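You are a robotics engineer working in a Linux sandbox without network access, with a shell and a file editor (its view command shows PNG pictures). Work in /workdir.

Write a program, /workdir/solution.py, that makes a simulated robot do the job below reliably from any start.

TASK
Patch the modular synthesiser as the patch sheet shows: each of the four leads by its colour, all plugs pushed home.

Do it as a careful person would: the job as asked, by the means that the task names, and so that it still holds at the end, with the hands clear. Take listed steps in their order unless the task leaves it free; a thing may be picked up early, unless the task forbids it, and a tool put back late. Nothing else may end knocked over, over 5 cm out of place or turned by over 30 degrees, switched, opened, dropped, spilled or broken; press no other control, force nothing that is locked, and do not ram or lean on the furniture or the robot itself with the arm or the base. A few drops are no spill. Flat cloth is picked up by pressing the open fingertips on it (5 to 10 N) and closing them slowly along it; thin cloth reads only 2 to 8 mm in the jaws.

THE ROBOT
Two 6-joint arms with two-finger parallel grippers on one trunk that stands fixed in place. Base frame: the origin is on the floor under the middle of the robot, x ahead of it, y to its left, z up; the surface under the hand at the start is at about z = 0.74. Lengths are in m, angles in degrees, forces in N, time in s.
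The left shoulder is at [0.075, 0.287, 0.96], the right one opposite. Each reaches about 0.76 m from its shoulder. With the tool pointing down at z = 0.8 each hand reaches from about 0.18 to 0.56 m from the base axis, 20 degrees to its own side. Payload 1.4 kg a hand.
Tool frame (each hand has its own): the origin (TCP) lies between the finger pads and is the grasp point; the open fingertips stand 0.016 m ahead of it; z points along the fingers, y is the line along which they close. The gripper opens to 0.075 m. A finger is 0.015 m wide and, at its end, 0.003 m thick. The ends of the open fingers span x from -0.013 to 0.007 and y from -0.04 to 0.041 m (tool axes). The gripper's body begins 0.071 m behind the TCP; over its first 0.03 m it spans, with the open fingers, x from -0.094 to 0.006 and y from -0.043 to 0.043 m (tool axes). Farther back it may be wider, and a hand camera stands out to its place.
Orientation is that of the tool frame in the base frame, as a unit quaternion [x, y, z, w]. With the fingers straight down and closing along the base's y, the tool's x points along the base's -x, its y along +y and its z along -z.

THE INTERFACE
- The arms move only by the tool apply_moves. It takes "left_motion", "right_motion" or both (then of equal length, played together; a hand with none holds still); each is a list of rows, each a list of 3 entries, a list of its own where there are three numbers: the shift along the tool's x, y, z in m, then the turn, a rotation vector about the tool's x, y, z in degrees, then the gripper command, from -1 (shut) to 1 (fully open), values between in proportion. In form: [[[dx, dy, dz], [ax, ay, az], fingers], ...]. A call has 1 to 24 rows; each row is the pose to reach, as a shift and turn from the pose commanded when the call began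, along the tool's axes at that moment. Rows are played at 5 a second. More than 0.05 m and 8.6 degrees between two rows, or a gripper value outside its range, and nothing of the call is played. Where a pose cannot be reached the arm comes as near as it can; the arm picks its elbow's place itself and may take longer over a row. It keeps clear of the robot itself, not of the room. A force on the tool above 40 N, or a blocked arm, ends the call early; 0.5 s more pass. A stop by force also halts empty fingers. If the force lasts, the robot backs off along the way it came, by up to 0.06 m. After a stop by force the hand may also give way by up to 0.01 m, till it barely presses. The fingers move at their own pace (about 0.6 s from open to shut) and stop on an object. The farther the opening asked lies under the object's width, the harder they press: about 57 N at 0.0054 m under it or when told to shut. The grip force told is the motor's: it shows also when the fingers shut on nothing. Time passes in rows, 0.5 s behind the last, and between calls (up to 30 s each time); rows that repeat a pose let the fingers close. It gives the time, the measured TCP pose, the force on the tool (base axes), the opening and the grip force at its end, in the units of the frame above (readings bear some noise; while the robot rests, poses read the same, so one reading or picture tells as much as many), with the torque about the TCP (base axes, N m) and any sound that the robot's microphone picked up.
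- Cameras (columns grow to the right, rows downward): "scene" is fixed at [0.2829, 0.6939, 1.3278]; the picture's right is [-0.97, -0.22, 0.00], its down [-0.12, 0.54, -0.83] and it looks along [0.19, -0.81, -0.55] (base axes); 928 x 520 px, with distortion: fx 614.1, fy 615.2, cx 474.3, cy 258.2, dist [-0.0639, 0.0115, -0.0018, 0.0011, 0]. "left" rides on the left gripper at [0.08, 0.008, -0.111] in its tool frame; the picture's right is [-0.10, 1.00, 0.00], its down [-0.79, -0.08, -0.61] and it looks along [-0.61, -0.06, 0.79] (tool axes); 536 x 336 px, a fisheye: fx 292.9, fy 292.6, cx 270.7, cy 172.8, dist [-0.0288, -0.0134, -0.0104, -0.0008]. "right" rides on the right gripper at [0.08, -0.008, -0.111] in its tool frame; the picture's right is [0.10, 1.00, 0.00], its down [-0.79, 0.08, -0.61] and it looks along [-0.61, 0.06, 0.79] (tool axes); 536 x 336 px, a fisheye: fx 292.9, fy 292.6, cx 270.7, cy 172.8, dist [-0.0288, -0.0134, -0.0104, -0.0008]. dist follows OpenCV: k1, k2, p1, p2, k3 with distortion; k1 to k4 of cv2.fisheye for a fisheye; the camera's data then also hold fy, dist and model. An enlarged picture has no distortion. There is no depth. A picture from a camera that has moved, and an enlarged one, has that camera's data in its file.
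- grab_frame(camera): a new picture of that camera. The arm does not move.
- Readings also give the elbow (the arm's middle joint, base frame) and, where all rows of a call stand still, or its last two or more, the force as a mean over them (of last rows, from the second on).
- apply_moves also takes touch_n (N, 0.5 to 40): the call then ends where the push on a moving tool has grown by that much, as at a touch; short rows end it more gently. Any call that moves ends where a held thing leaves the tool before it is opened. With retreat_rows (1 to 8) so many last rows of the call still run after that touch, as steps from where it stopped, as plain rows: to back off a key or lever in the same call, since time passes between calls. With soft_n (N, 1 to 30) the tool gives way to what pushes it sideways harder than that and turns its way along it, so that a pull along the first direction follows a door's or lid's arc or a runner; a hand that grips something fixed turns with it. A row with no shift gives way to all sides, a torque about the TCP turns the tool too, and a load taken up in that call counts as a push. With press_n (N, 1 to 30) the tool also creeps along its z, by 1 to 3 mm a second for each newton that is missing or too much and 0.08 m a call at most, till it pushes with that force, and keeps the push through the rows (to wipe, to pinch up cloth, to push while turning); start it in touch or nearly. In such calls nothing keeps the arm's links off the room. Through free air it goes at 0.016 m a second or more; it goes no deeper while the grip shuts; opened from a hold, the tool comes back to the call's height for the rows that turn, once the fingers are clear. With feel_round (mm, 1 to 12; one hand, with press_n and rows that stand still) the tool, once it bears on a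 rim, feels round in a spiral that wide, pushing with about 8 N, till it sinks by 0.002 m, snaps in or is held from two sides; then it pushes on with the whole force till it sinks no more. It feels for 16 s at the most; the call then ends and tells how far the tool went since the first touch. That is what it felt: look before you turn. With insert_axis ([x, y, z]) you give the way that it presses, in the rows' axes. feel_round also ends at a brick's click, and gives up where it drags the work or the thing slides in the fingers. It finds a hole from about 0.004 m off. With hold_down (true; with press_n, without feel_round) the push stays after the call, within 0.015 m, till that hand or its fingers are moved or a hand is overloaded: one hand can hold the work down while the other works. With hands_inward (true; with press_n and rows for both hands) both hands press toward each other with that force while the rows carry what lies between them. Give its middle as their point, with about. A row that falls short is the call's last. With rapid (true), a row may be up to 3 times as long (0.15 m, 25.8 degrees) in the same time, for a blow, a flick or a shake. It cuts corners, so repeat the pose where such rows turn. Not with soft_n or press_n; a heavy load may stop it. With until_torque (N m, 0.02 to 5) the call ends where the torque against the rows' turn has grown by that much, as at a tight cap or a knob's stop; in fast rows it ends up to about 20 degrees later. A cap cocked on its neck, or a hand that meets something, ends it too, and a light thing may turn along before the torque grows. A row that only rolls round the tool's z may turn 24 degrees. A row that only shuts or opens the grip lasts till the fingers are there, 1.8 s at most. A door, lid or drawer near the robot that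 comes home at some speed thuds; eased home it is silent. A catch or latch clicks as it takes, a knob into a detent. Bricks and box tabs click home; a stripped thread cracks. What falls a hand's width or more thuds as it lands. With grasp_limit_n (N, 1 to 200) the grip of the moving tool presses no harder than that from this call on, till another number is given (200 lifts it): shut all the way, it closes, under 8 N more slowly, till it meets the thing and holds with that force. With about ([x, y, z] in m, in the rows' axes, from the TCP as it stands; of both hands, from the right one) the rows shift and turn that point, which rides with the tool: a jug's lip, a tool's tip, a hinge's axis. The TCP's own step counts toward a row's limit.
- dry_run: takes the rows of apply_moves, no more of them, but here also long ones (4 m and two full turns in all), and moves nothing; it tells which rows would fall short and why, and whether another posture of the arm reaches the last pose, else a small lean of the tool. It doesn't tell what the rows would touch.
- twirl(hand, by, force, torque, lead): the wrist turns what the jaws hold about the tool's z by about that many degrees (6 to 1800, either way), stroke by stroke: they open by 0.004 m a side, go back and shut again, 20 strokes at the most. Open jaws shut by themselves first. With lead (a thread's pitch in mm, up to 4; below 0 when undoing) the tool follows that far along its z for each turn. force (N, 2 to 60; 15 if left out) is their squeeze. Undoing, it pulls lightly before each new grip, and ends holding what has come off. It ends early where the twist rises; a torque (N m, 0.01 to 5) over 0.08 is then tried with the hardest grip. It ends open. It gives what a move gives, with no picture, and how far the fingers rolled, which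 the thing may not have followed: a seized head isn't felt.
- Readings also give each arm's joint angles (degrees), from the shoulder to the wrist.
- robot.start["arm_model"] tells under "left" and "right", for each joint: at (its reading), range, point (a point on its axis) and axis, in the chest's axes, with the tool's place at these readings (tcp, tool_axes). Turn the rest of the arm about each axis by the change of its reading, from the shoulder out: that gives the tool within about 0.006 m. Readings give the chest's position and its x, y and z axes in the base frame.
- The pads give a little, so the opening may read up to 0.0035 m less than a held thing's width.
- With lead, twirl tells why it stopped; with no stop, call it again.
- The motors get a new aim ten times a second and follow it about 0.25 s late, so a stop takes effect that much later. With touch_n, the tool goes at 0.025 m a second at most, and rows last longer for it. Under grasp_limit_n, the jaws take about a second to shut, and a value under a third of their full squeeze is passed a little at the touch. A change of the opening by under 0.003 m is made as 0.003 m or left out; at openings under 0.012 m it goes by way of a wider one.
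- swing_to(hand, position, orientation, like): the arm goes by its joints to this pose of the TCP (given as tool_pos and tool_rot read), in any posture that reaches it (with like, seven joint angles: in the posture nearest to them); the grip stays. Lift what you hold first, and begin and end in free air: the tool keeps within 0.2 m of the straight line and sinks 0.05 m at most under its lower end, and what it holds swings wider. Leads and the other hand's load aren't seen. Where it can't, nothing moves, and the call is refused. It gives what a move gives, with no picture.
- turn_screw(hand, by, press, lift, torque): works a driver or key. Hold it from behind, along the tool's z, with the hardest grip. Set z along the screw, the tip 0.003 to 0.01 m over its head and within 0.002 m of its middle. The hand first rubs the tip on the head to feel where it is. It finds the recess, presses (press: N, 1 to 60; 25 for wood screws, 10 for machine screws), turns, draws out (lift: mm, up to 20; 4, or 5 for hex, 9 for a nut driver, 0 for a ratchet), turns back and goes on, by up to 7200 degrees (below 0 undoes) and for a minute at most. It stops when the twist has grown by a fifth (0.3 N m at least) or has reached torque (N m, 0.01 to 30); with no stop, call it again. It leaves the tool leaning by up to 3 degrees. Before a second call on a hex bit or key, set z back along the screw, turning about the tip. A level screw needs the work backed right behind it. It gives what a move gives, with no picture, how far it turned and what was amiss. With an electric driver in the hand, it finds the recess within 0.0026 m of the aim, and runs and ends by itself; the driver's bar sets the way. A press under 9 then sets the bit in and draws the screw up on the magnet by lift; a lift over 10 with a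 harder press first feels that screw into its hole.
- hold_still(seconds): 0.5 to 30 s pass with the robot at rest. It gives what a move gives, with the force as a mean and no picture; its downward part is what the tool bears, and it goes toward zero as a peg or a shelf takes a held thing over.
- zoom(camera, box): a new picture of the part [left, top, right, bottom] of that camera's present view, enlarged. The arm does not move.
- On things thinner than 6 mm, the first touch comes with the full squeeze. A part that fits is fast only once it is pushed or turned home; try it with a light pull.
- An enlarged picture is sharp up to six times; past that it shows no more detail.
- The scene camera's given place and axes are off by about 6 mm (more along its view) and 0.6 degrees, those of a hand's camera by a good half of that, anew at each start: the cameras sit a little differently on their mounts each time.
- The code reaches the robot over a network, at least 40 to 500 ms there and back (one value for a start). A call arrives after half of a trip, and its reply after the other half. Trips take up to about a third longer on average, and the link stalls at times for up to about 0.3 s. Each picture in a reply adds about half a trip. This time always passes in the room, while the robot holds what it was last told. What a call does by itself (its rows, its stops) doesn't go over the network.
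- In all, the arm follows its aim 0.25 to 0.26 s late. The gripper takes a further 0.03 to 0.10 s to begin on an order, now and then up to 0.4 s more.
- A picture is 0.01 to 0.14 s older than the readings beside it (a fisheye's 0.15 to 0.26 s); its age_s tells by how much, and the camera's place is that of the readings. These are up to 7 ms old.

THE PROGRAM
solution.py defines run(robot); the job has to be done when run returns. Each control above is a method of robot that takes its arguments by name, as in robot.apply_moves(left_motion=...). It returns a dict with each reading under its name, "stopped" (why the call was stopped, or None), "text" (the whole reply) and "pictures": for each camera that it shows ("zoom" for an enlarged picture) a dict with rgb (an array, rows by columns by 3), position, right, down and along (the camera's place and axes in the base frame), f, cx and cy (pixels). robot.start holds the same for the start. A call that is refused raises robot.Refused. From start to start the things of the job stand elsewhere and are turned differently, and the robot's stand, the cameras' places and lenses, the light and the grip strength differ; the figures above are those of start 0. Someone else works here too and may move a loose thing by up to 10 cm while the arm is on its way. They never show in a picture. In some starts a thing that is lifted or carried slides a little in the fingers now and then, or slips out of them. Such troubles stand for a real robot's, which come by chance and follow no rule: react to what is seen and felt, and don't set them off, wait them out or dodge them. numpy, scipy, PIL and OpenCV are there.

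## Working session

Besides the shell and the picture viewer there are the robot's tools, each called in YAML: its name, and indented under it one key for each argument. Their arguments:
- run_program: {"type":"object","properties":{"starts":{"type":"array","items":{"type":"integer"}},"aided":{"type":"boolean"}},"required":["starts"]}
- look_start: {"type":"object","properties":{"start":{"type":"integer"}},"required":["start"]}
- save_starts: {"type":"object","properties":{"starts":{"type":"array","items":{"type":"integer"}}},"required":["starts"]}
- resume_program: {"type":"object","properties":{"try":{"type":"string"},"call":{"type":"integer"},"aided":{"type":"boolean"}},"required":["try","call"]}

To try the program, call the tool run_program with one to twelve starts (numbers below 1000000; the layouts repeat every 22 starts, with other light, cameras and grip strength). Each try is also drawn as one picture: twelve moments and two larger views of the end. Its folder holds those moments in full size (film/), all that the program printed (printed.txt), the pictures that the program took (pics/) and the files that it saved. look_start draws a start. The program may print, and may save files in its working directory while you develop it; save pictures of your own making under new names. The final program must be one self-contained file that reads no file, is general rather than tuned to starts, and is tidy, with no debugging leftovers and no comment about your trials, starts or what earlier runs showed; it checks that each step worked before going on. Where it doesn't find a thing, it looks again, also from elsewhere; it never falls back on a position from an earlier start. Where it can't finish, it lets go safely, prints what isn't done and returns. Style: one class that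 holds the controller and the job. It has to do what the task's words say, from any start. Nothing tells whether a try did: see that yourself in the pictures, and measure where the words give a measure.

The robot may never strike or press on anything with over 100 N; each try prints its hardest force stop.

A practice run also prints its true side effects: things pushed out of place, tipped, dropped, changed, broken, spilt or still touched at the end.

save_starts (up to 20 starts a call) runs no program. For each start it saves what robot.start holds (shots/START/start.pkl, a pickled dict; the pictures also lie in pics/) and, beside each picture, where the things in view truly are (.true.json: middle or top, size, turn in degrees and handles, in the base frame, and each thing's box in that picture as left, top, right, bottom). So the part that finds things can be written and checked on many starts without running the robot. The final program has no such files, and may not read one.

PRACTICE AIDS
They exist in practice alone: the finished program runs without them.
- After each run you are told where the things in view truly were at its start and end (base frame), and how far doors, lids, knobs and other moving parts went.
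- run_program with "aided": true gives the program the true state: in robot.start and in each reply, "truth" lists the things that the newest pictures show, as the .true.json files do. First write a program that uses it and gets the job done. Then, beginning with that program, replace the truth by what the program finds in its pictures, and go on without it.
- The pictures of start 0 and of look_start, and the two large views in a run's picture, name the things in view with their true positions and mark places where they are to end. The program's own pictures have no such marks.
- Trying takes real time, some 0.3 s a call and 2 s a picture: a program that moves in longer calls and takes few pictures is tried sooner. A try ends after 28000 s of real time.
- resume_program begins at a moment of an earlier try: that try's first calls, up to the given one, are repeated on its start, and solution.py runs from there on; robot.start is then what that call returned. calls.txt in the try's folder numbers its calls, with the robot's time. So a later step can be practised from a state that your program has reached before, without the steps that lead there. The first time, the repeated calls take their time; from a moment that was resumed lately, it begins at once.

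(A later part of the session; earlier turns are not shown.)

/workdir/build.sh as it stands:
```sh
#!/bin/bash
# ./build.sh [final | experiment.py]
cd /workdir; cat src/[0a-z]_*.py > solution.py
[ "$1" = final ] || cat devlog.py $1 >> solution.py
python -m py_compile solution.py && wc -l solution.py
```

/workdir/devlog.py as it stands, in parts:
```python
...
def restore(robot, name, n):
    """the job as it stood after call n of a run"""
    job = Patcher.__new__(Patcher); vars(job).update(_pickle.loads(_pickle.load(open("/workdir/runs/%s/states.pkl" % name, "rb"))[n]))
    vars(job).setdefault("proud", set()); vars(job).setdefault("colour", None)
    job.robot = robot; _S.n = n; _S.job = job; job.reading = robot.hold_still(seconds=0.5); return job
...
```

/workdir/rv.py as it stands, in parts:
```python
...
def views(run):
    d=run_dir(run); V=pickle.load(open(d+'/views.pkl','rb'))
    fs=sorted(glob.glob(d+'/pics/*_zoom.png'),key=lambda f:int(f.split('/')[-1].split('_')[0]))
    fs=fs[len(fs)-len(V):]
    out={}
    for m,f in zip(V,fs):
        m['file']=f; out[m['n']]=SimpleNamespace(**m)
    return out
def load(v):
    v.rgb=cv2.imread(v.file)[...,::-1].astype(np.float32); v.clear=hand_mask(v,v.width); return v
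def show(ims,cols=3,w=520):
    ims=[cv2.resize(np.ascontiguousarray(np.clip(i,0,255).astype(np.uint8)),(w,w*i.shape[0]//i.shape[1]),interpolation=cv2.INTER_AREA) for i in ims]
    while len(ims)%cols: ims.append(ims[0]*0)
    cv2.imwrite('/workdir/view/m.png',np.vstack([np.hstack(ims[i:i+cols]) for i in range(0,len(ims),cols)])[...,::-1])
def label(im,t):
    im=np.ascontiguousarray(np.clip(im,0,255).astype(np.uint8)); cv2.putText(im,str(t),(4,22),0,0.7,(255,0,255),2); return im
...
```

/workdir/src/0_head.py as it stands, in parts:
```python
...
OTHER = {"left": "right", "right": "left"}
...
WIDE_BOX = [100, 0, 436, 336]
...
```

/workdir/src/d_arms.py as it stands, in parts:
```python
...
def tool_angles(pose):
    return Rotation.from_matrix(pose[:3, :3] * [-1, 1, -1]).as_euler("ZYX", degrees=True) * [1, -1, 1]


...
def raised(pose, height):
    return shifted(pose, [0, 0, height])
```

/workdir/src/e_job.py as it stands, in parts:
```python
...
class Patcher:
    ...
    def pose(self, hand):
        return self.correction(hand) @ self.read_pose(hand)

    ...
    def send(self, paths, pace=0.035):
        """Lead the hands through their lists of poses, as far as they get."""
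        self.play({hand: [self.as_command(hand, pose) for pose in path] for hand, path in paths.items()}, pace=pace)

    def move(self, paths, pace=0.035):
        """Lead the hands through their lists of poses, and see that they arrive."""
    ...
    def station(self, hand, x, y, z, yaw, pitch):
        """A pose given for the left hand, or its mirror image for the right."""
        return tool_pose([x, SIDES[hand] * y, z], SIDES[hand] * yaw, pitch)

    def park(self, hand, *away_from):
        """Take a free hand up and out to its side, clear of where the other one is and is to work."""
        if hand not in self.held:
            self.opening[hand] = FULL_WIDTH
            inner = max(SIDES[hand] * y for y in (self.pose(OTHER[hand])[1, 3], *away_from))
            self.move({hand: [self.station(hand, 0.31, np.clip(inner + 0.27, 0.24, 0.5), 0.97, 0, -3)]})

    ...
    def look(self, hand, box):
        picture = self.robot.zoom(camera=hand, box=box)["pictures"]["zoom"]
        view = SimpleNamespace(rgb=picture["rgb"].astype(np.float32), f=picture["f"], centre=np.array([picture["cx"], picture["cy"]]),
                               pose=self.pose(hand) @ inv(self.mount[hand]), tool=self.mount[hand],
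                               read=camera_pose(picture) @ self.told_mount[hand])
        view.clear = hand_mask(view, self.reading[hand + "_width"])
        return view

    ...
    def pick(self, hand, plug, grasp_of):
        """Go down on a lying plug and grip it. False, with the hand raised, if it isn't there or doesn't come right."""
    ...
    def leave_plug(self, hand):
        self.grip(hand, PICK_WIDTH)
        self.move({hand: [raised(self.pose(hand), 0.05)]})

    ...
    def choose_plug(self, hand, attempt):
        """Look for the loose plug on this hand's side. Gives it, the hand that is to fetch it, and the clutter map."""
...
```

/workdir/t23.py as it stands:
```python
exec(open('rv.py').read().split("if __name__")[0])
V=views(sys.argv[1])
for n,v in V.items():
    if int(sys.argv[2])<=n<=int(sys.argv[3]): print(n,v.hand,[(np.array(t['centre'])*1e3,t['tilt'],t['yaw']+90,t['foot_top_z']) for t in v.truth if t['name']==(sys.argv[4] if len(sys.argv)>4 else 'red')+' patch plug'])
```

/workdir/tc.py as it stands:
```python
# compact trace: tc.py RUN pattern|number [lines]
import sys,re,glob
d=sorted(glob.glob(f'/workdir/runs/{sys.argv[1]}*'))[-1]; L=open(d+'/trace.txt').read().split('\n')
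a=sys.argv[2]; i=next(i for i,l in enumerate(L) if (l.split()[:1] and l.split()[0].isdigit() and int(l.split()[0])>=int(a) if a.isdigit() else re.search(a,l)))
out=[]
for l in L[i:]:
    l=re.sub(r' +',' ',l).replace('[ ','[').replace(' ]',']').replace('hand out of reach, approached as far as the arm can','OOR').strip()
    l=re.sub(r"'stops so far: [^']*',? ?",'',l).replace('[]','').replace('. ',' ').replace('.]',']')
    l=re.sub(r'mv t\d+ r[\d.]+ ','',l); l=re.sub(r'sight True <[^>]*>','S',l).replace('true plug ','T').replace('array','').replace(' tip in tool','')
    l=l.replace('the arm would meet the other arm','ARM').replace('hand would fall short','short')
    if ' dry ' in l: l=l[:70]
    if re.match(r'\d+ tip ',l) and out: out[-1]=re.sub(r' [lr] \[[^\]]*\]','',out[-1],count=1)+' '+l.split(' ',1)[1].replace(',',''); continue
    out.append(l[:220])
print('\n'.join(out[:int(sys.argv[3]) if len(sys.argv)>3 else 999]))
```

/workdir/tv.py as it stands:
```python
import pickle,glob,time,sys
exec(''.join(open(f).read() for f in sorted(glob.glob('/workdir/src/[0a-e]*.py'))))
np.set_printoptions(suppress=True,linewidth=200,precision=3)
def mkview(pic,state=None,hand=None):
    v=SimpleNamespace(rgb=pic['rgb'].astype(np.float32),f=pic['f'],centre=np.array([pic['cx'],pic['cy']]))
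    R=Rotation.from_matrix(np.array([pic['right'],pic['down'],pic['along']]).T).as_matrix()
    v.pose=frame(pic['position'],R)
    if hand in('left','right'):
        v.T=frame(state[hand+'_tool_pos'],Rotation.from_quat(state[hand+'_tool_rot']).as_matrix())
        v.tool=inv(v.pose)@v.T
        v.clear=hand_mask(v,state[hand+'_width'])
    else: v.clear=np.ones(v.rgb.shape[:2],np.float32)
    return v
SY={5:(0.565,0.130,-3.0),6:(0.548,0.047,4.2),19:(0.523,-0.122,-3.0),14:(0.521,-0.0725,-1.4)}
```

View /workdir/view/m.png

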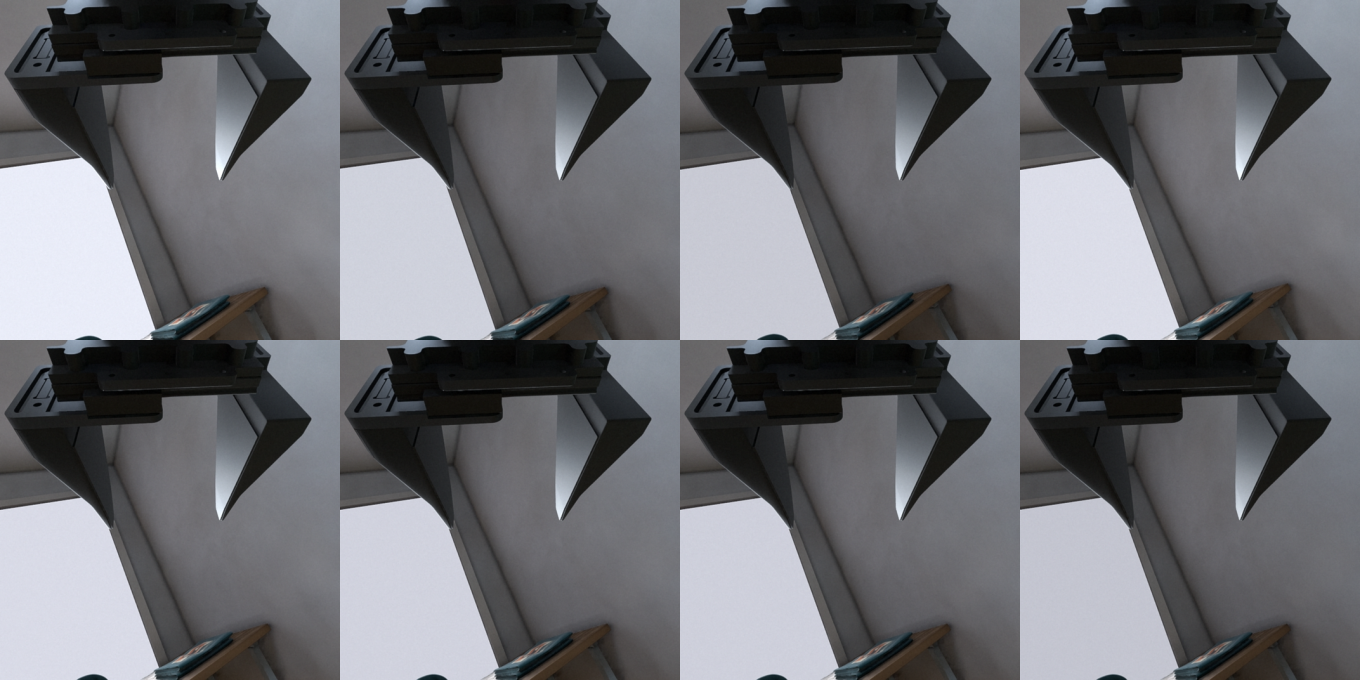

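```bash
cd /workdir && rm view/m.png; python tc.py 026_start133 167 22 | cut -c1-260; python t23.py 026_start133 170 175 blue; echo; python tc.py 026_start134 500 40 | grep -v "dry" | cut -c1-150; python rv.py 026_start133 4 330 172 173 175 176
```

```text
167 3 l [381.6 112.5 885.5] [-10.7 60.7 -0.1] F[0.9 -0.3 -0.2] w49.6 g0
167 > patch_lead blue
167 > take_lead 0
167 > find_panel
168 7 l [385.5 120.6 998.7] [-10.4 23.9 -0.4] F[-1.2 0.2 -0.6] w49.6 g0 r [387.6 -120.6 999.3] [4.4 23.7 1.9] F[-1.9 -0.5 -0.4] w74.7 g0
170 < find_panel [[_,<[-150.2 -97 394.2] h38>],[_,<[22.4 -112.4 363.1] h92>]]
170 > survey
171 6 l [326.4 121.9 1002] [0.1 -1.3 -0.1] F[-0.1 1.1 -0.3] w49.6 g0 r [327.7 -119.7 1001.4] [-5.2 -0.6 -0.9] F[-3.1 -1.7 -1.8] w74.7 g0
174 4 l [376.1 200.8 970.2] [0.3 6.5 -0.5] F[1.5 -0.8 -0.2] w49.6 g0 r [377.8 -198.7 969.3] [-5.5 6.8 0.4] F[-0.8 0 -0.3] w74.7 g0
177 5 l [329 299.8 980.7] [0.4 -2.8 -0.8] F[0.4 0.4 -0.7] w49.6 g0 r [327.6 -299 979.7] [-5.6 -3 -0.4] F[1.2 1 0.3] w74.7 g0
180 8 l [376 91.2 959.9] [-10 10.6 -0.6] F[-2.3 1.2 -0.4] w49.6 g0 r [376.5 -91.3 959.8] [4.9 10.9 0.6] F[-0.1 -0.8 -0.1] w74.7 g0
183 7 l [425.7 280.5 967.6] [0.2 23.5 -0.9] F[-0.2 -0.8 -0.1] w49.6 g0 r [426.7 -280.3 967.1] [-5.6 23.7 1.8] F[-1.1 0.3 -1] w74.7 g0
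186 8 l [288.2 101.8 931.4] [-0 -13.1 -0.4] F[-0.2 0 0.3] w49.6 g0 r [288.3 -100.9 931.5] [-5.2 -12.4 -1.8] F[-2.4 -1.5 -0.2] w74.7 g0
189 6 l [324.7 95.4 960.8] [-18.3 -4.4 -0.8] F[0.4 0.8 -0.8] w49.6 g0 r [324 -94.4 960.4] [13.2 -3.9 -0.6] F[0.8 0.7 0.1] w74.7 g0 stopped in row 6 (left hand): the arm was blocked (arm near the other arm); the commanded
190 3 l [326.5 94.6 962.8] [-18.7 -3.9 -0.8] F[-0.5 -0.2 -0.7] w49.6 g0 r [328.8 -94.8 965.8] [16.1 -3.1 -0.5] F[-3.3 -2.3 -1.1] w74.7 g0 ['left OOR: row 1 (row 1: ARM; short by 0.007 m and 3.0 degrees)', ]
192 < survey [[<[355 -222.4 745.1] h25>],[_,_,_,_]]
192 > take_plug left
192 > survey
193 5 l [327.8 116.9 1000.9] [-0.6 -1.3 -0.7] F[1.6 -1.1 0.5] w49.6 g0 r [331.3 -116.5 999] [-4.4 -0.3 -0.2] F[0.9 0.6 0.6] w74.7 g0 
196 4 l [377.5 197.4 969.6] [0.1 6.7 -0.9] F[2.7 -0.3 0.6] w49.6 g0 r [380.8 -196.3 969.1] [-5 7.3 0.4] F[0.6 0.4 0.4] w74.7 g0 
199 5 l [328.2 297.9 979.8] [-0 -2.7 -0.9] F[3.4 -0.5 1.2] w49.6 g0 r [329.6 -296.4 979.8] [-5 -2.2 -0.1] F[0.3 -0.3 0.2] w74.7 g0 
202 8 l [374.9 90.8 958.7] [-10.4 10.7 -0.6] F[-0.4 1 0.5] w49.6 g0 r [379.3 -87.6 961] [5.4 11.8 0.8] F[-2.1 -0.9 -1] w74.7 g0 
170 right [(array([ 361., -203.,  745.]), 90, 40.0, [0.74, 0.751]), (array([ 362., -217.,  745.]), 90, 24.0, [0.74, 0.751])]
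172 left [(array([ 361., -203.,  745.]), 90, 40.0, [0.74, 0.751]), (array([ 362., -217.,  745.]), 90, 24.0, [0.74, 0.751])]
173 right [(array([ 361., -203.,  745.]), 90, 40.0, [0.74, 0.751]), (array([ 362., -217.,  745.]), 90, 24.0, [0.74, 0.751])]
175 left [(array([ 361., -203.,  745.]), 90, 40.0, [0.74, 0.751]), (array([ 362., -217.,  745.]), 90, 24.0, [0.74, 0.751])]

500 3 l [285.2 159.6 756.1] [-61.7 0.1 -1.3] F[0.8 -0.9 5.8] w22.1 g0
500 > shut_on left <[281.3 171 749] h-62>
501 4 l [285 159.1 756.1] [-61.8 0.1 -1.4] F[-0.3 0.5 5.6] w9.3 g58
502 inspect True [27.2 0.1 6.9] axis -5.8 -0.0
502 < shut_on True
502 < pick True
502 > resting_pose left right arr
502 < resting_pose <[273.3 -83.6 756.5] h165>
502 > set_down left <[273.3 -83.6 756.5] h165>
503 5 r [309.4 -351.6 969.6] [-1 -3.3 1.6] F[-0.8 0.4 -0.8] w74.6 g0
504 14 l [273.8 -81.5 770.6] [-15.4 -2.9 -0.9] F[0.2 0.6 -0.8] w9.3 g58
505 4 l [273.6 -82.2 759.6] [-15.4 -3.4 -0.7] F[-1.1 1.4 5] w9.3 g58
505 < set_down <[260.5 -80.5 749.1] h-15>
505 > leave_plug left
506 2 l [273.9 -82 761.1] [-15.4 -3.5 -0.6] F[-0.5 0.5 -0.7] w22.1 g0
507 3 l [274.7 -81.3 808.4] [-15.3 -3.8 -0.4] F[-0.8 0.4 -1.3] w22.1 g0
507 > survey
508 10 l [328.9 119.4 998.7] [-0.5 -3.1 -0.6] F[0 -0.5 -1.2] w22.1 g0 r [329.9 -120.8 1001.2] [-0.8 -3.3 1.2] F[-3.2 -2.3 -3] w74.6 g0
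510 < survey [[<[297.9 -29.3 745.7] h-66>,<[260.1 -77.8 745.1] h-12>],[_,_]]
511 5 l [309.2 239.6 968.5] [-0.4 -3.7 -1] F[-0.4 -0.5 -0.2] w74.9 g0
511 > pick right <[260.1 -77.8 745.1] h-12> carrying_grasp
513 9 r [275.4 -80.3 798.5] [-12.4 -13.3 0.8] F[-0.1 0.1 -0.4] w59.8 g0
514 plug_near <[258.8 -80.4 746.4] h-15> err [-1.6 -1 -0.8] -180 tilt -0.8 true -5
516 5 r [272.1 -82.9 774.5] [-15.7 -14 0.5] F[0.2 -0.2 0.8] w33.6 g0
517 plug_near <[259.8 -81.5 747.5] h-16> err [-0.6 -2.1 -0] 179 tilt -2.9 true -5
519 2 r [275 -84.7 771.6] [-16.5 -13.6 0.3] F[-1.1 0.7 1] w21.8 g0
520 4 r [275.8 -85.1 759.7] [-16.8 -13.4 0.6] F[0.1 -1.2 4.8] w21.8 g0
520 > shut_on right <[259.8 -81.5 747.5] h-16>
521 4 r [274.4 -87.1 759.8] [-16.9 -13.9 0.3] F[-0.6 -0.7 5.5] w9.3 g58
522 inspect True [28.9 -0 16.3] axis 9.3 -0.0
522 < shut_on True
522 < pick True
522 > resting_pose right right arr
522 < resting_pose <[276.6 -104.4 756.8] h165>
522 > set_down right <[276.6 -104.4 756.8] h165>
523 2 l [309.1 239.6 968.5] [-0.4 -3.7 -1] F[0.6 0.3 0.7] w74.9 g0
524 5 r [276.4 -100.9 770.9] [-16 -11.3 0.9] F[-1.1 0.4 -0.3] w9.3 g58
525 4 r [275.4 -103.7 759.3] [-16.1 -10.9 0.9] F[-0.2 0.4 4.7] w9.3 g58
525 < set_down <[260 -99.6 747] h-15>
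525 > regrip right <[260 -99.6 747] h-15>
[172, 173, 175, 176]
```

View /workdir/view/m.png

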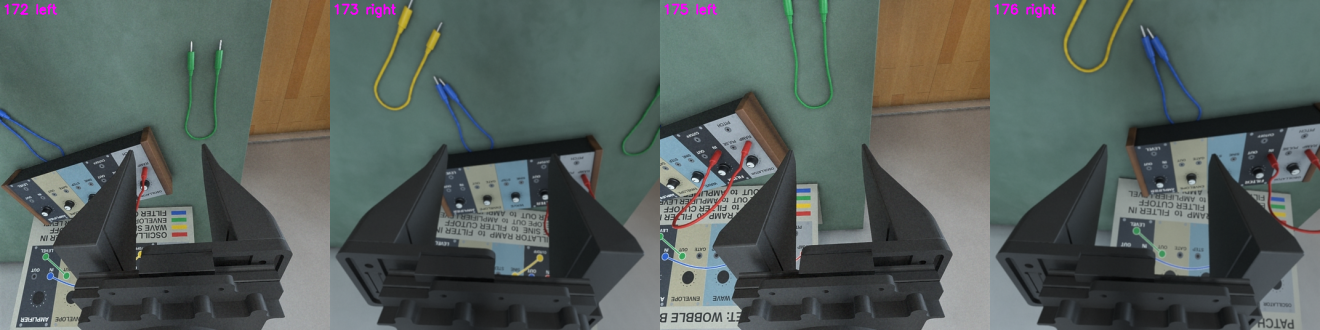

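```bash
cd /workdir && rm view/m.png; python tc.py 026_start134 530 75 | grep -E "survey \[|draw_aside|dry|^[0-9]+ [0-9]+ r " | cut -c1-130 | head -30;  python tc.py 026_start128 350 60 | grep -v dry | cut -c1-150 | sed -n 18,48p
```

```text
530 4 r [278.2 -102.8 762.6] [-16.8 -32.3 0.4] F[-0.7 -0.7 2.6] w9.3 g57
532 5 r [279.7 -108.8 772.3] [-11 -32.3 1.1] F[1.4 0.3 -0.6] w9.3 g58
534 < survey [[<[291 -55.1 745.1] h-60>],[_]]
534 > draw_aside right <[291 -55.1 745.1] h-60>
535 9 r [280.7 -242.5 771.3] [-11 -31.8 1.2] F[-0.6 0.7 0.2] w9.3 g58
549 < survey [[<[299.6 -185.5 745.1] h-62>],[_,_,_,_]]
549 > draw_aside right <[299.6 -185.5 745.1] h-62>
550 8 r [278.9 -356.9 769.6] [-11 -31.4 1.7] F[-0.5 -0.1 0.8] w9.3 g58
564 < survey [[<[301.6 -299.7 745.1] h-66>],[_,_,_,_]]
564 > draw_aside right <[301.6 -299.7 745.1] h-66>
565 4 r [279.7 -357.4 768.7] [-11 -31.3 1.7] F[0.7 0.9 0.9] w9.3 g58
579 < survey [[<[300.1 -301.7 745.1] h-63>],[_,_,_,_]]
579 > draw_aside right <[300.1 -301.7 745.1] h-63>
580 4 r [279.8 -357.3 769.7] [-10.8 -31.4 1.7] F[-1 0.4 0.4] w9.3 g58
594 < survey [[<[300.2 -303.3 745.1] h-62>],[_,_,_,_]]
594 > draw_aside right <[300.2 -303.3 745.1] h-62>
595 4 r [279.6 -357.1 770] [-10.9 -31.3 1.6] F[1.3 0.1 -0.5] w9.3 g58
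360 5 r [305.2 -242.2 965.6] [2.6 -4 0.3] F[1.2 -0.1 0.4] w74.9 g0
360 > pick left <[243.5 102 745.1] h-5> carrying_grasp
362 9 l [257.3 106.5 797.5] [-2.5 -13.8 0.4] F[0 0.7 1] w60.1 g0
363 plug_near <[241.2 101.4 746.8] h-7> err [3.1 2.3 1.8] -1 tilt 0.1 true 0
365 4 l [251.4 102.1 778.5] [-3.4 -15.1 1] F[-0.2 0.1 0.8] w34.0 g0
366 plug_near <[241.4 100.9 747.5] h-7> err [3.3 1.7 2] -1 tilt -2.6 true 0
368 2 l [253.9 100.3 772.1] [-4 -14.3 0.1] F[-0.9 0 1.3] w21.8 g0
369 4 l [252.4 100.9 760.5] [-3.9 -14.6 0.4] F[-0.1 -0.3 2.6] w22.1 g0
369 > shut_on left <[241.4 100.9 747.5] h-7>
370 4 l [252 101.9 760.5] [-3.6 -14.7 0.8] F[-0.8 0.9 3.2] w9.2 g52
371 inspect True [27.1 0.1 16.1] axis 9.4 0.1
371 < shut_on True
371 < pick True
371 > resting_pose left left arr
371 < resting_pose <[293.4 147.6 756.9] h-150>
371 > set_down left <[293.4 147.6 756.9] h-150>
372 2 r [305 -242.2 965.5] [2.6 -4 0.3] F[1.3 0.4 0.5] w74.9 g0
373 10 l [288.4 150.2 772.4] [32.5 -11 1.1] F[-0.1 1 0.3] w9.2 g52
374 4 l [288.6 149 758.5] [33 -12.5 1.4] F[-0.6 1.5 2.2] w9.2 g52
374 < set_down <[280 140.2 745.3] h30>
374 > regrip left <[280 140.2 745.3] h30>
376 2 l [289.8 148 758.5] [33.4 -12.8 1.2] F[-0.3 -0.7 4.5] w13.2 g0
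377 4 l [294.9 151 765.3] [33.6 -31.8 1.6] F[-1.5 0.1 0.9] w13.2 g0
378 3 l [294.7 150.2 763.8] [34.1 -33 2] F[0 0.8 5.6] w13.2 g0
378 > shut_on left <[280 140.2 745.3] h30>
379 4 l [294.7 148.1 766.2] [34.1 -33.6 1.6] F[0.9 0.1 4.8] w2.0 g52
379 > leave_plug left
380 2 l [293.7 148.8 763.7] [34.4 -34 1.8] F[0.4 1.1 4.9] w21.8 g0
381 3 l [294 150.2 812] [34.1 -33.7 1.6] F[-0.1 -0.6 -0.7] w22.1 g0
381 < shut_on False
381 < regrip False
```

```bash
cd /workdir && python tc.py 026_start134 465 40 | grep -E "survey \[|pick|shut_on" | cut -c1-130; python rv.py 026_start134 4 330 470 486 509 534 549 | tail -1; python - <<'E'
exec(open('/workdir/rv.py').read().split("if __name__")[0])
V=views('026_start134'); print([n for n in V if 465<n<550])
W=views('026_start128')
ns=[n for n in V if 465<n<550]
show([label(load(V[n]).rgb,n) for n in (ns[2],ns[-12],509,534)]+[label(load(W[n]).rgb,n) for n in (358,363,371,383)],4,330)
E
```

```text
471 < survey [[<[285 174.9 745.1] h-67>,<[308.3 170.9 745.4] h-91>],[_,_]]
474 < survey [[<[285 174.9 745.3] h-67>,<[308.4 170.7 745.2] h-92>],[_,_]]
475 > pick left <[308.4 170.7 745.2] h-92> carrying_grasp
484 > shut_on left <[309.1 170 748.1] h-93>
487 < shut_on False
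487 < pick False
490 < survey [[<[282.2 172.4 745.1] h-63>,<[306.5 174.6 745.3] h-87>],[_,_]]
491 > pick left <[282.2 172.4 745.1] h-63> carrying_grasp
500 > shut_on left <[281.3 171 749] h-62>
[470, 509, 534, 549]
[467, 468, 470, 471, 473, 474, 478, 481, 489, 490, 494, 497, 502, 509, 510, 514, 517, 522, 531, 534, 537, 539, 541, 543, 545, 547, 549]
```

View /workdir/view/m.png

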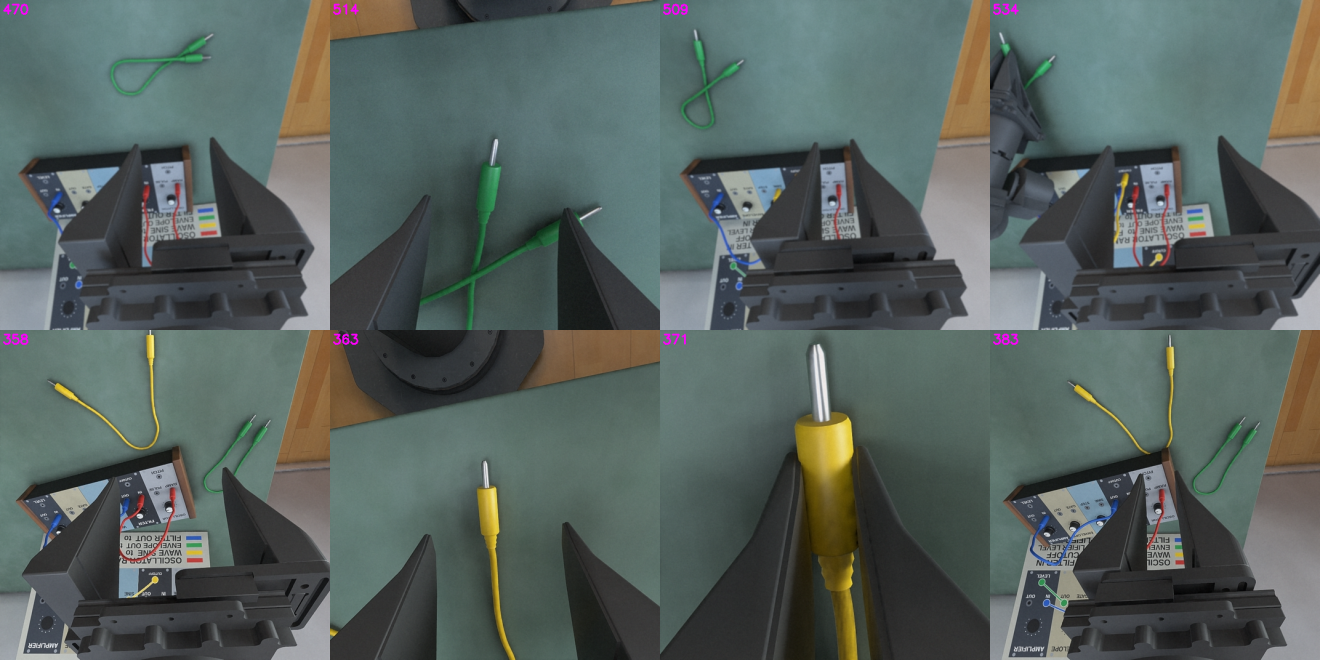

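```bash
cd /workdir && rm -f view/m.png; cp -r src src_table && cp devlog.py devlog_table.py && cat > x5.py <<'E'

def experiment(robot):
    j = restore(robot, "026_start134", 21)
    def tell(tag):
        print(tag, [(np.round(np.array(t['centre'])*1e3).astype(int).tolist(), t['tilt'], t['yaw']+90) for t in _S.truth if t['name']==j.colour+' patch plug'])
    for colour, hand, how in (("yellow", "right", j.carrying_grasp), ("blue", "left", j.plugging_grasp), ("green", "left", j.carrying_grasp)):
        j.colour = colour; other = OTHER[hand]
        plug, _, _ = j.choose_plug(hand, 0); j.park(other, plug[1, 3])
        if not j.pick(hand, plug, how): print("no pick"); continue
        start = j.pose(hand)
        j.move({hand: [raised(start, 0.1), j.station(hand, 0.35, 0.05, 1.06, -55, 25)]}, 0.02)
        print("holder", j.pose(hand)[:3, 3].round(3), tool_angles(j.pose(hand)).round())
        for k, st in enumerate(((0.3, 0.1, 0.89, -25, 25), (0.31, 0.06, 0.84, -10, 50), (0.35, 0.13, 0.85, -55, 45))):
            j.send({other: [j.station(other, *st)]}); j.look(other, WIDE_BOX); tell(colour)
        j.park(other)
        j.move({hand: [raised(start, 0.12), raised(start, 0.004)]}, 0.02); del j.held[hand]; j.leave_plug(hand)
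E
./build.sh x5.py
```

```text
1627 solution.py
```

resume_program:
  try: "026_start134"
  call: 21
  aided: true

```text
start 134: the program ran to its end; ended at 123 s after 82 calls; force stops 0; side effects: none; picture: runs/029_start134/film.png
truly, at the start (base frame, m): red synthesiser lead middle [0.389, 0.161, 0.744]; red patch plug middle [0.31, 0.114, 0.746], turned -45.0 degrees; red patch plug middle [0.329, 0.09, 0.745], turned -54.0 degrees; yellow synthesiser lead middle [0.39, -0.243, 0.743]; yellow patch plug middle [0.302, -0.276, 0.745], turned -56.0 degrees; yellow patch plug middle [0.327, -0.313, 0.745], turned -56.0 degrees; green synthesiser lead middle [0.368, 0.192, 0.744]; green patch plug middle [0.287, 0.238, 0.745], turned -105.0 degrees; green patch plug middle [0.274, 0.2, 0.745], turned -108.0 degrees; blue synthesiser lead middle [0.351, 0.058, 0.743]; blue patch plug middle [0.257, 0.055, 0.745], turned -75.0 degrees; blue patch plug middle [0.268, 0.013, 0.745], turned -75.0 degrees; oscillator knob middle [0.552, 0.098, 0.805], turned to -0.0 degrees (shut -135.0, open 135.0); amplifier knob middle [0.554, -0.142, 0.805], turned to -0.0 degrees (shut -135.0, open 135.0); envelope knob middle [0.553, -0.082, 0.805], turned to -0.0 degrees (shut -135.0, open 135.0); filter knob middle [0.553, 0.038, 0.805], turned to -0.0 degrees (shut -135.0, open 135.0)
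truly, at the end (base frame, m): red synthesiser lead middle [0.386, 0.162, 0.743]; red patch plug middle [0.31, 0.112, 0.745], turned -42.0 degrees; red patch plug middle [0.331, 0.088, 0.745], turned -49.0 degrees; yellow synthesiser lead middle [0.416, -0.222, 0.744]; yellow patch plug middle [0.364, -0.106, 0.745], turned -146.0 degrees; yellow patch plug middle [0.327, -0.309, 0.747], turned -59.0 degrees; green synthesiser lead middle [0.391, 0.171, 0.748]; green patch plug middle [0.287, 0.236, 0.747], turned -106.0 degrees; green patch plug middle [0.364, 0.045, 0.746], turned -20.0 degrees; blue synthesiser lead middle [0.363, 0.075, 0.747]; blue patch plug middle [0.261, 0.055, 0.748], turned -61.0 degrees; blue patch plug middle [0.343, -0.029, 0.745], turned -26.0 degrees; oscillator knob middle [0.552, 0.098, 0.805], turned to -0.0 degrees (shut -135.0, open 135.0); amplifier knob middle [0.554, -0.142, 0.805], turned to -0.0 degrees (shut -135.0, open 135.0); envelope knob middle [0.553, -0.082, 0.805], turned to -0.0 degrees (shut -135.0, open 135.0); filter knob middle [0.553, 0.038, 0.805], turned to -0.0 degrees (shut -135.0, open 135.0)
truly, parts that move: oscillator knob turns from -135 (shut) to 135 (open) degrees: -0 at the start, -0 to -0 on the way, -0 at the end; amplifier knob turns from -135 (shut) to 135 (open) degrees: -0 at the start, -0 to -0 on the way, -0 at the end; envelope knob turns from -135 (shut) to 135 (open) degrees: -0 at the start, -0 to -0 on the way, -0 at the end; filter knob turns from -135 (shut) to 135 (open) degrees: -0 at the start, -0 to -0 on the way, -0 at the end; wave knob turns from -135 (shut) to 135 (open) degrees: -0 at the start, -0 to -0 on the way, -0 at the end
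holder [ 0.3 -0.   1.1] [55. 25.  0.]
yellow [([379, 42, 816], 9, -82.0), ([349, -46, 1047], 66, 55.0)]
yellow [([379, 37, 814], 9, -82.0), ([349, -46, 1047], 66, 55.0)]
yellow [([379, 37, 814], 9, -82.0), ([349, -45, 1047], 66, 55.0)]
holder [0.3 0.  1.1] [-55.  24.   0.]
blue [([349, 42, 1042], 36, -56.0), ([363, -33, 843], 11, 60.0)]
blue [([349, 42, 1042], 36, -56.0), ([365, -32, 841], 10, 62.0)]
blue [([349, 42, 1042], 36, -56.0), ([365, -32, 841], 10, 62.0)]
holder [0.3 0.1 1.1] [-55.  25.  -0.]
green [([349, 49, 1046], 66, -52.0), ([382, -31, 817], 8, 77.0)]
green [([349, 49, 1046], 66, -52.0), ([382, -31, 817], 8, 77.0)]
green [([349, 49, 1046], 66, -52.0), ([382, -31, 817], 8, 77.0)]
calls 103 real 196
```

```bash
cd /workdir && python - <<'E'
exec(open('/workdir/rv.py').read().split("if __name__")[0])
V=views('029'); W=[v for v in V.values() if v.pose[2,3]<0.99 and v.held is None and v.f<600 and v.width>0.07]
print([v.n for v in W]); show([label(load(v).rgb[::-1,::-1],v.n) for v in W[:9]],3,400)
E
grep -E "OOR|reach|lean|block" runs/029*/trace.txt | cut -c1-250
```

```text
[41, 43, 45, 68, 70, 72, 95, 97, 99]
 42   mv t40 r2.8 6 l [308.8  69.3 847.9] [-13.8  44.7  -0.1] F[-0.6  0.8  1.4] w74.9 g0  ["left hand out of reach, approached as far as the arm can: row 5 (row 5: the arm would meet the robot's body; short by 0.012 m and 5.0 degrees)"]
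 69   mv t76 r2.5 6 r [309.  -65.9 847.1] [11.9 44.8  1.1] F[ 0.4 -0.9 -0.2] w74.9 g0  ["right hand out of reach, approached as far as the arm can: row 5 (row 5: the arm would meet the robot's body; short by 0.011 m and 5.0 degrees)"]
 96   mv t111 r1.9 6 r [307.5 -67.9 846.2] [12.4 43.9  0.8] F[-0.4 -0.6  1.1] w74.9 g0  ["right hand out of reach, approached as far as the arm can: row 5 (row 5: the arm would meet the robot's body; short by 0.012 m and 5.0 degrees)"]
```

View /workdir/view/m.png

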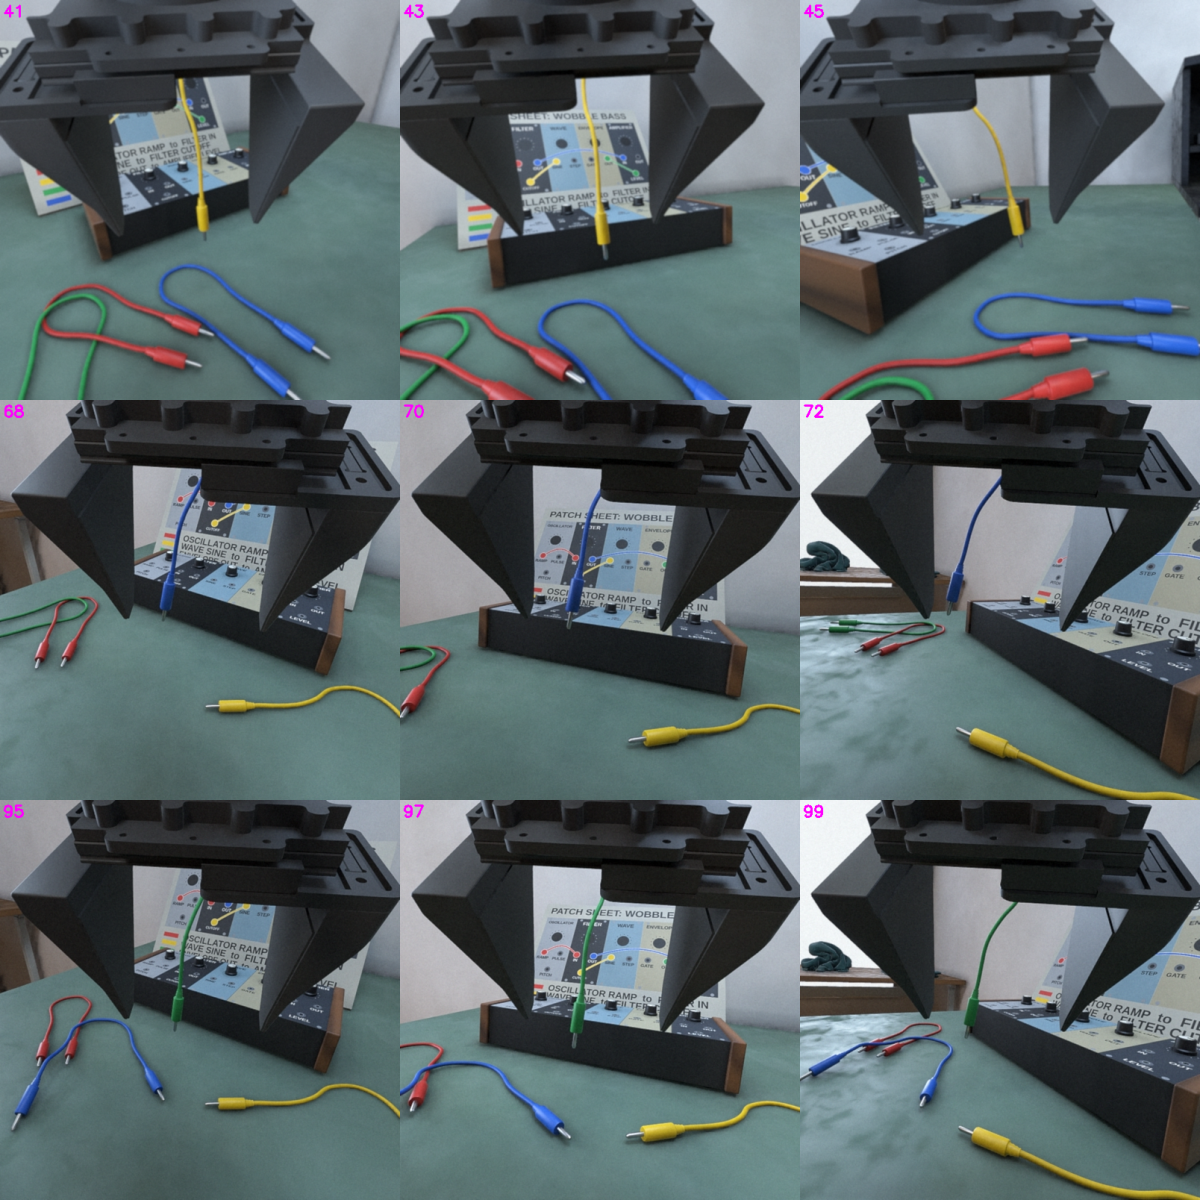

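```bash
cd /workdir && ls && wc -l src/*.py devlog.py && cat build.sh && cat src/0_head.py src/a_geom.py
```

```text
__pycache__
bench.py
bench2.py
bench3.py
build.sh
cal.pkl
dev.py
devlog.py
devlog_table.py
e1.py
e2.py
e3.py
ed.py
kin.py
last.py
lay.py
mont.py
ms.py
pics
rect.py
runs
rv.py
shots
sm.py
solution.py
src
src_table
start0
t1.py
t10.py
t11.py
t12.py
t13.py
t14.py
t15.py
t16.py
t17.py
t18.py
t19.py
t2.py
t20.py
t21.py
t22.py
t23.py
t24.py
t25.py
t26.py
t27.py
t28.py
t29.py
t3.py
t30.py
t31.py
t32.py
t33.py
t34.py
t35.py
t36.py
t4.py
t5.py
t6.py
t7.py
t8.py
t8b.py
t9.py
tc.py
tr.sh
tt.sh
tv.py
view
x1.py
x2.py
x3.py
x4.py
x5.py
   59 src/0_head.py
   60 src/a_geom.py
  222 src/b_panel.py
  237 src/c_plugs.py
  129 src/d_arms.py
  806 src/e_job.py
   98 devlog.py
 1611 total
#!/bin/bash
# ./build.sh [final | experiment.py]
cd /workdir; cat src/[0a-z]_*.py > solution.py
[ "$1" = final ] || cat devlog.py $1 >> solution.py
python -m py_compile solution.py && wc -l solution.py
from itertools import islice, product
from types import SimpleNamespace

import cv2
import numpy as np
from numpy.linalg import inv, norm
from scipy import ndimage
from scipy.optimize import least_squares
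from scipy.spatial.transform import Rotation

TABLE_Z = 0.74
PANEL_Z = 0.798
PANEL_DEPTH = 0.13
MODULE_WIDTH = 0.06
KNOB_X = 0.0225
RING_RADIUS = 0.00525
JACKS = {name: np.array([x, y, 0.0]) for name, x, y in [
    ("OSCILLATOR RAMP", -0.012, 0.135), ("OSCILLATOR PULSE", -0.012, 0.105), ("OSCILLATOR PITCH", -0.045, 0.12),
    ("FILTER IN", -0.012, 0.075), ("FILTER OUT", -0.012, 0.045), ("FILTER CUTOFF", -0.045, 0.06),
    ("WAVE SINE", -0.012, 0.015), ("WAVE STEP", -0.012, -0.015),
    ("ENVELOPE GATE", -0.012, -0.045), ("ENVELOPE OUT", -0.012, -0.075),
    ("AMPLIFIER IN", -0.012, -0.105), ("AMPLIFIER OUT", -0.012, -0.135), ("AMPLIFIER LEVEL", -0.045, -0.12)]}
MODULE_COLOURS = np.array([[180, 191, 203], [70, 73, 82], [143, 184, 206], [197, 197, 168], [74, 85, 100]], float)
RING_COLOUR = np.array([122, 134, 146.])
SCREW_COLOUR = np.array([178, 187, 198.])
CASE_COLOUR = np.array([30, 33, 35.])
CHEEK_COLOUR = np.array([150, 110, 90.])
PAPER_COLOUR = np.array([210, 213, 205.])



COLOURS = ("red", "blue", "yellow", "green")
PIN_LENGTH = 0.014
BARREL_LENGTH = 0.026
BARREL_RADIUS = 0.0051
# A plug's outline. Sides: distance from the barrel's face, radius, taper. Rims: distance, radius, offset, facing.
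PLUG_SIDES = np.array([[along, BARREL_RADIUS, 0] for along in np.linspace(0.002, 0.0245, 16)]
                      + [[0.0006, 0.00485, -0.4], [0.0275, 0.0034, 0], [0.0287, 0.0034, 0], [0.031, 0.003, 0]])
PLUG_RIMS = np.array([[0, 0.00455, side, -1] for side in np.linspace(0.0021, 0.0039, 6)]
                     + [[0.026, 0.0047, side, 1] for side in (0.0038, 0.004, 0.0042)])

MAP_CORNER, MAP_CELL, MAP_SHAPE = np.array([0.15, -0.5, TABLE_Z + 0.002]), 0.004, (110, 250)

SIDES = {"left": 1, "right": -1}
OTHER = {"left": "right", "right": "left"}
STIFFNESS = np.array([80, 80, 80, 10, 10, 10.])
GREATEST_LAG = 0.195
GREATEST_TWIST = 0.39
FULL_WIDTH = 0.075
PICK_WIDTH = 0.022
CAGE_WIDTH = 0.0135
FINGERTIP = 0.016
GRIP_PLACE = 0.011
PICK_PITCH = -30
BENCH_EDGE, BENCH_TOP = 0.17, 0.87
WIDE_BOX = [100, 0, 436, 336]
FINGER_BOX = [165, 60, 375, 270]
PANEL_BOX = [150, 0, 390, 240]
PLUG_BOX = [210, 90, 330, 210]
# ---------------------------------------------------------------- geometry

def frame(position=(0, 0, 0), rotation=np.eye(3)):
    """The 4 x 4 pose of a position and a rotation matrix."""
    pose = np.eye(4)
    pose[:3, :3], pose[:3, 3] = rotation, position
    return pose


def turn(vector):
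    """The rotation matrix of a rotation vector in radians."""
    return cv2.Rodrigues(np.array(vector, float))[0]


def turn_vector(rotation):
    return Rotation.from_matrix(rotation).as_rotvec()


def flat_frame(position, heading):
    """A level frame whose x axis has this heading in degrees."""
    return frame(position, turn([0, 0, np.radians(heading)]))


def heading_of(pose):
    return np.degrees(np.arctan2(pose[1, 0], pose[0, 0]))


def shifted(pose, shift):
    return frame(pose[:3, 3] + shift, pose[:3, :3])


def nudged(pose, step, centre):
    """The pose shifted by step[:3] and turned by step[3:] about a centre, in its parent's axes."""
    rotation = turn(step[3:])
    return frame(centre + rotation @ (pose[:3, 3] - centre) + step[:3], rotation @ pose[:3, :3])


def offset(pose, other, centre):
    """The step that nudges the other pose onto this one."""
    change = pose @ inv(other)
    return np.r_[placed(change, centre) - centre, turn_vector(change[:3, :3])]


def placed(pose, points):
    return np.asarray(points) @ pose[:3, :3].T + pose[:3, 3]


def unit(vectors):
    return vectors / (norm(vectors, axis=-1, keepdims=True) + 1e-12)


def grid(*axes):
    return np.stack(np.meshgrid(*axes, indexing="ij"), -1).reshape(-1, len(axes))




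def levelled(panel):
    """A measured pose of the panel, set level at its known height."""
    return flat_frame([*panel[:2, 3], PANEL_Z], heading_of(panel))
```

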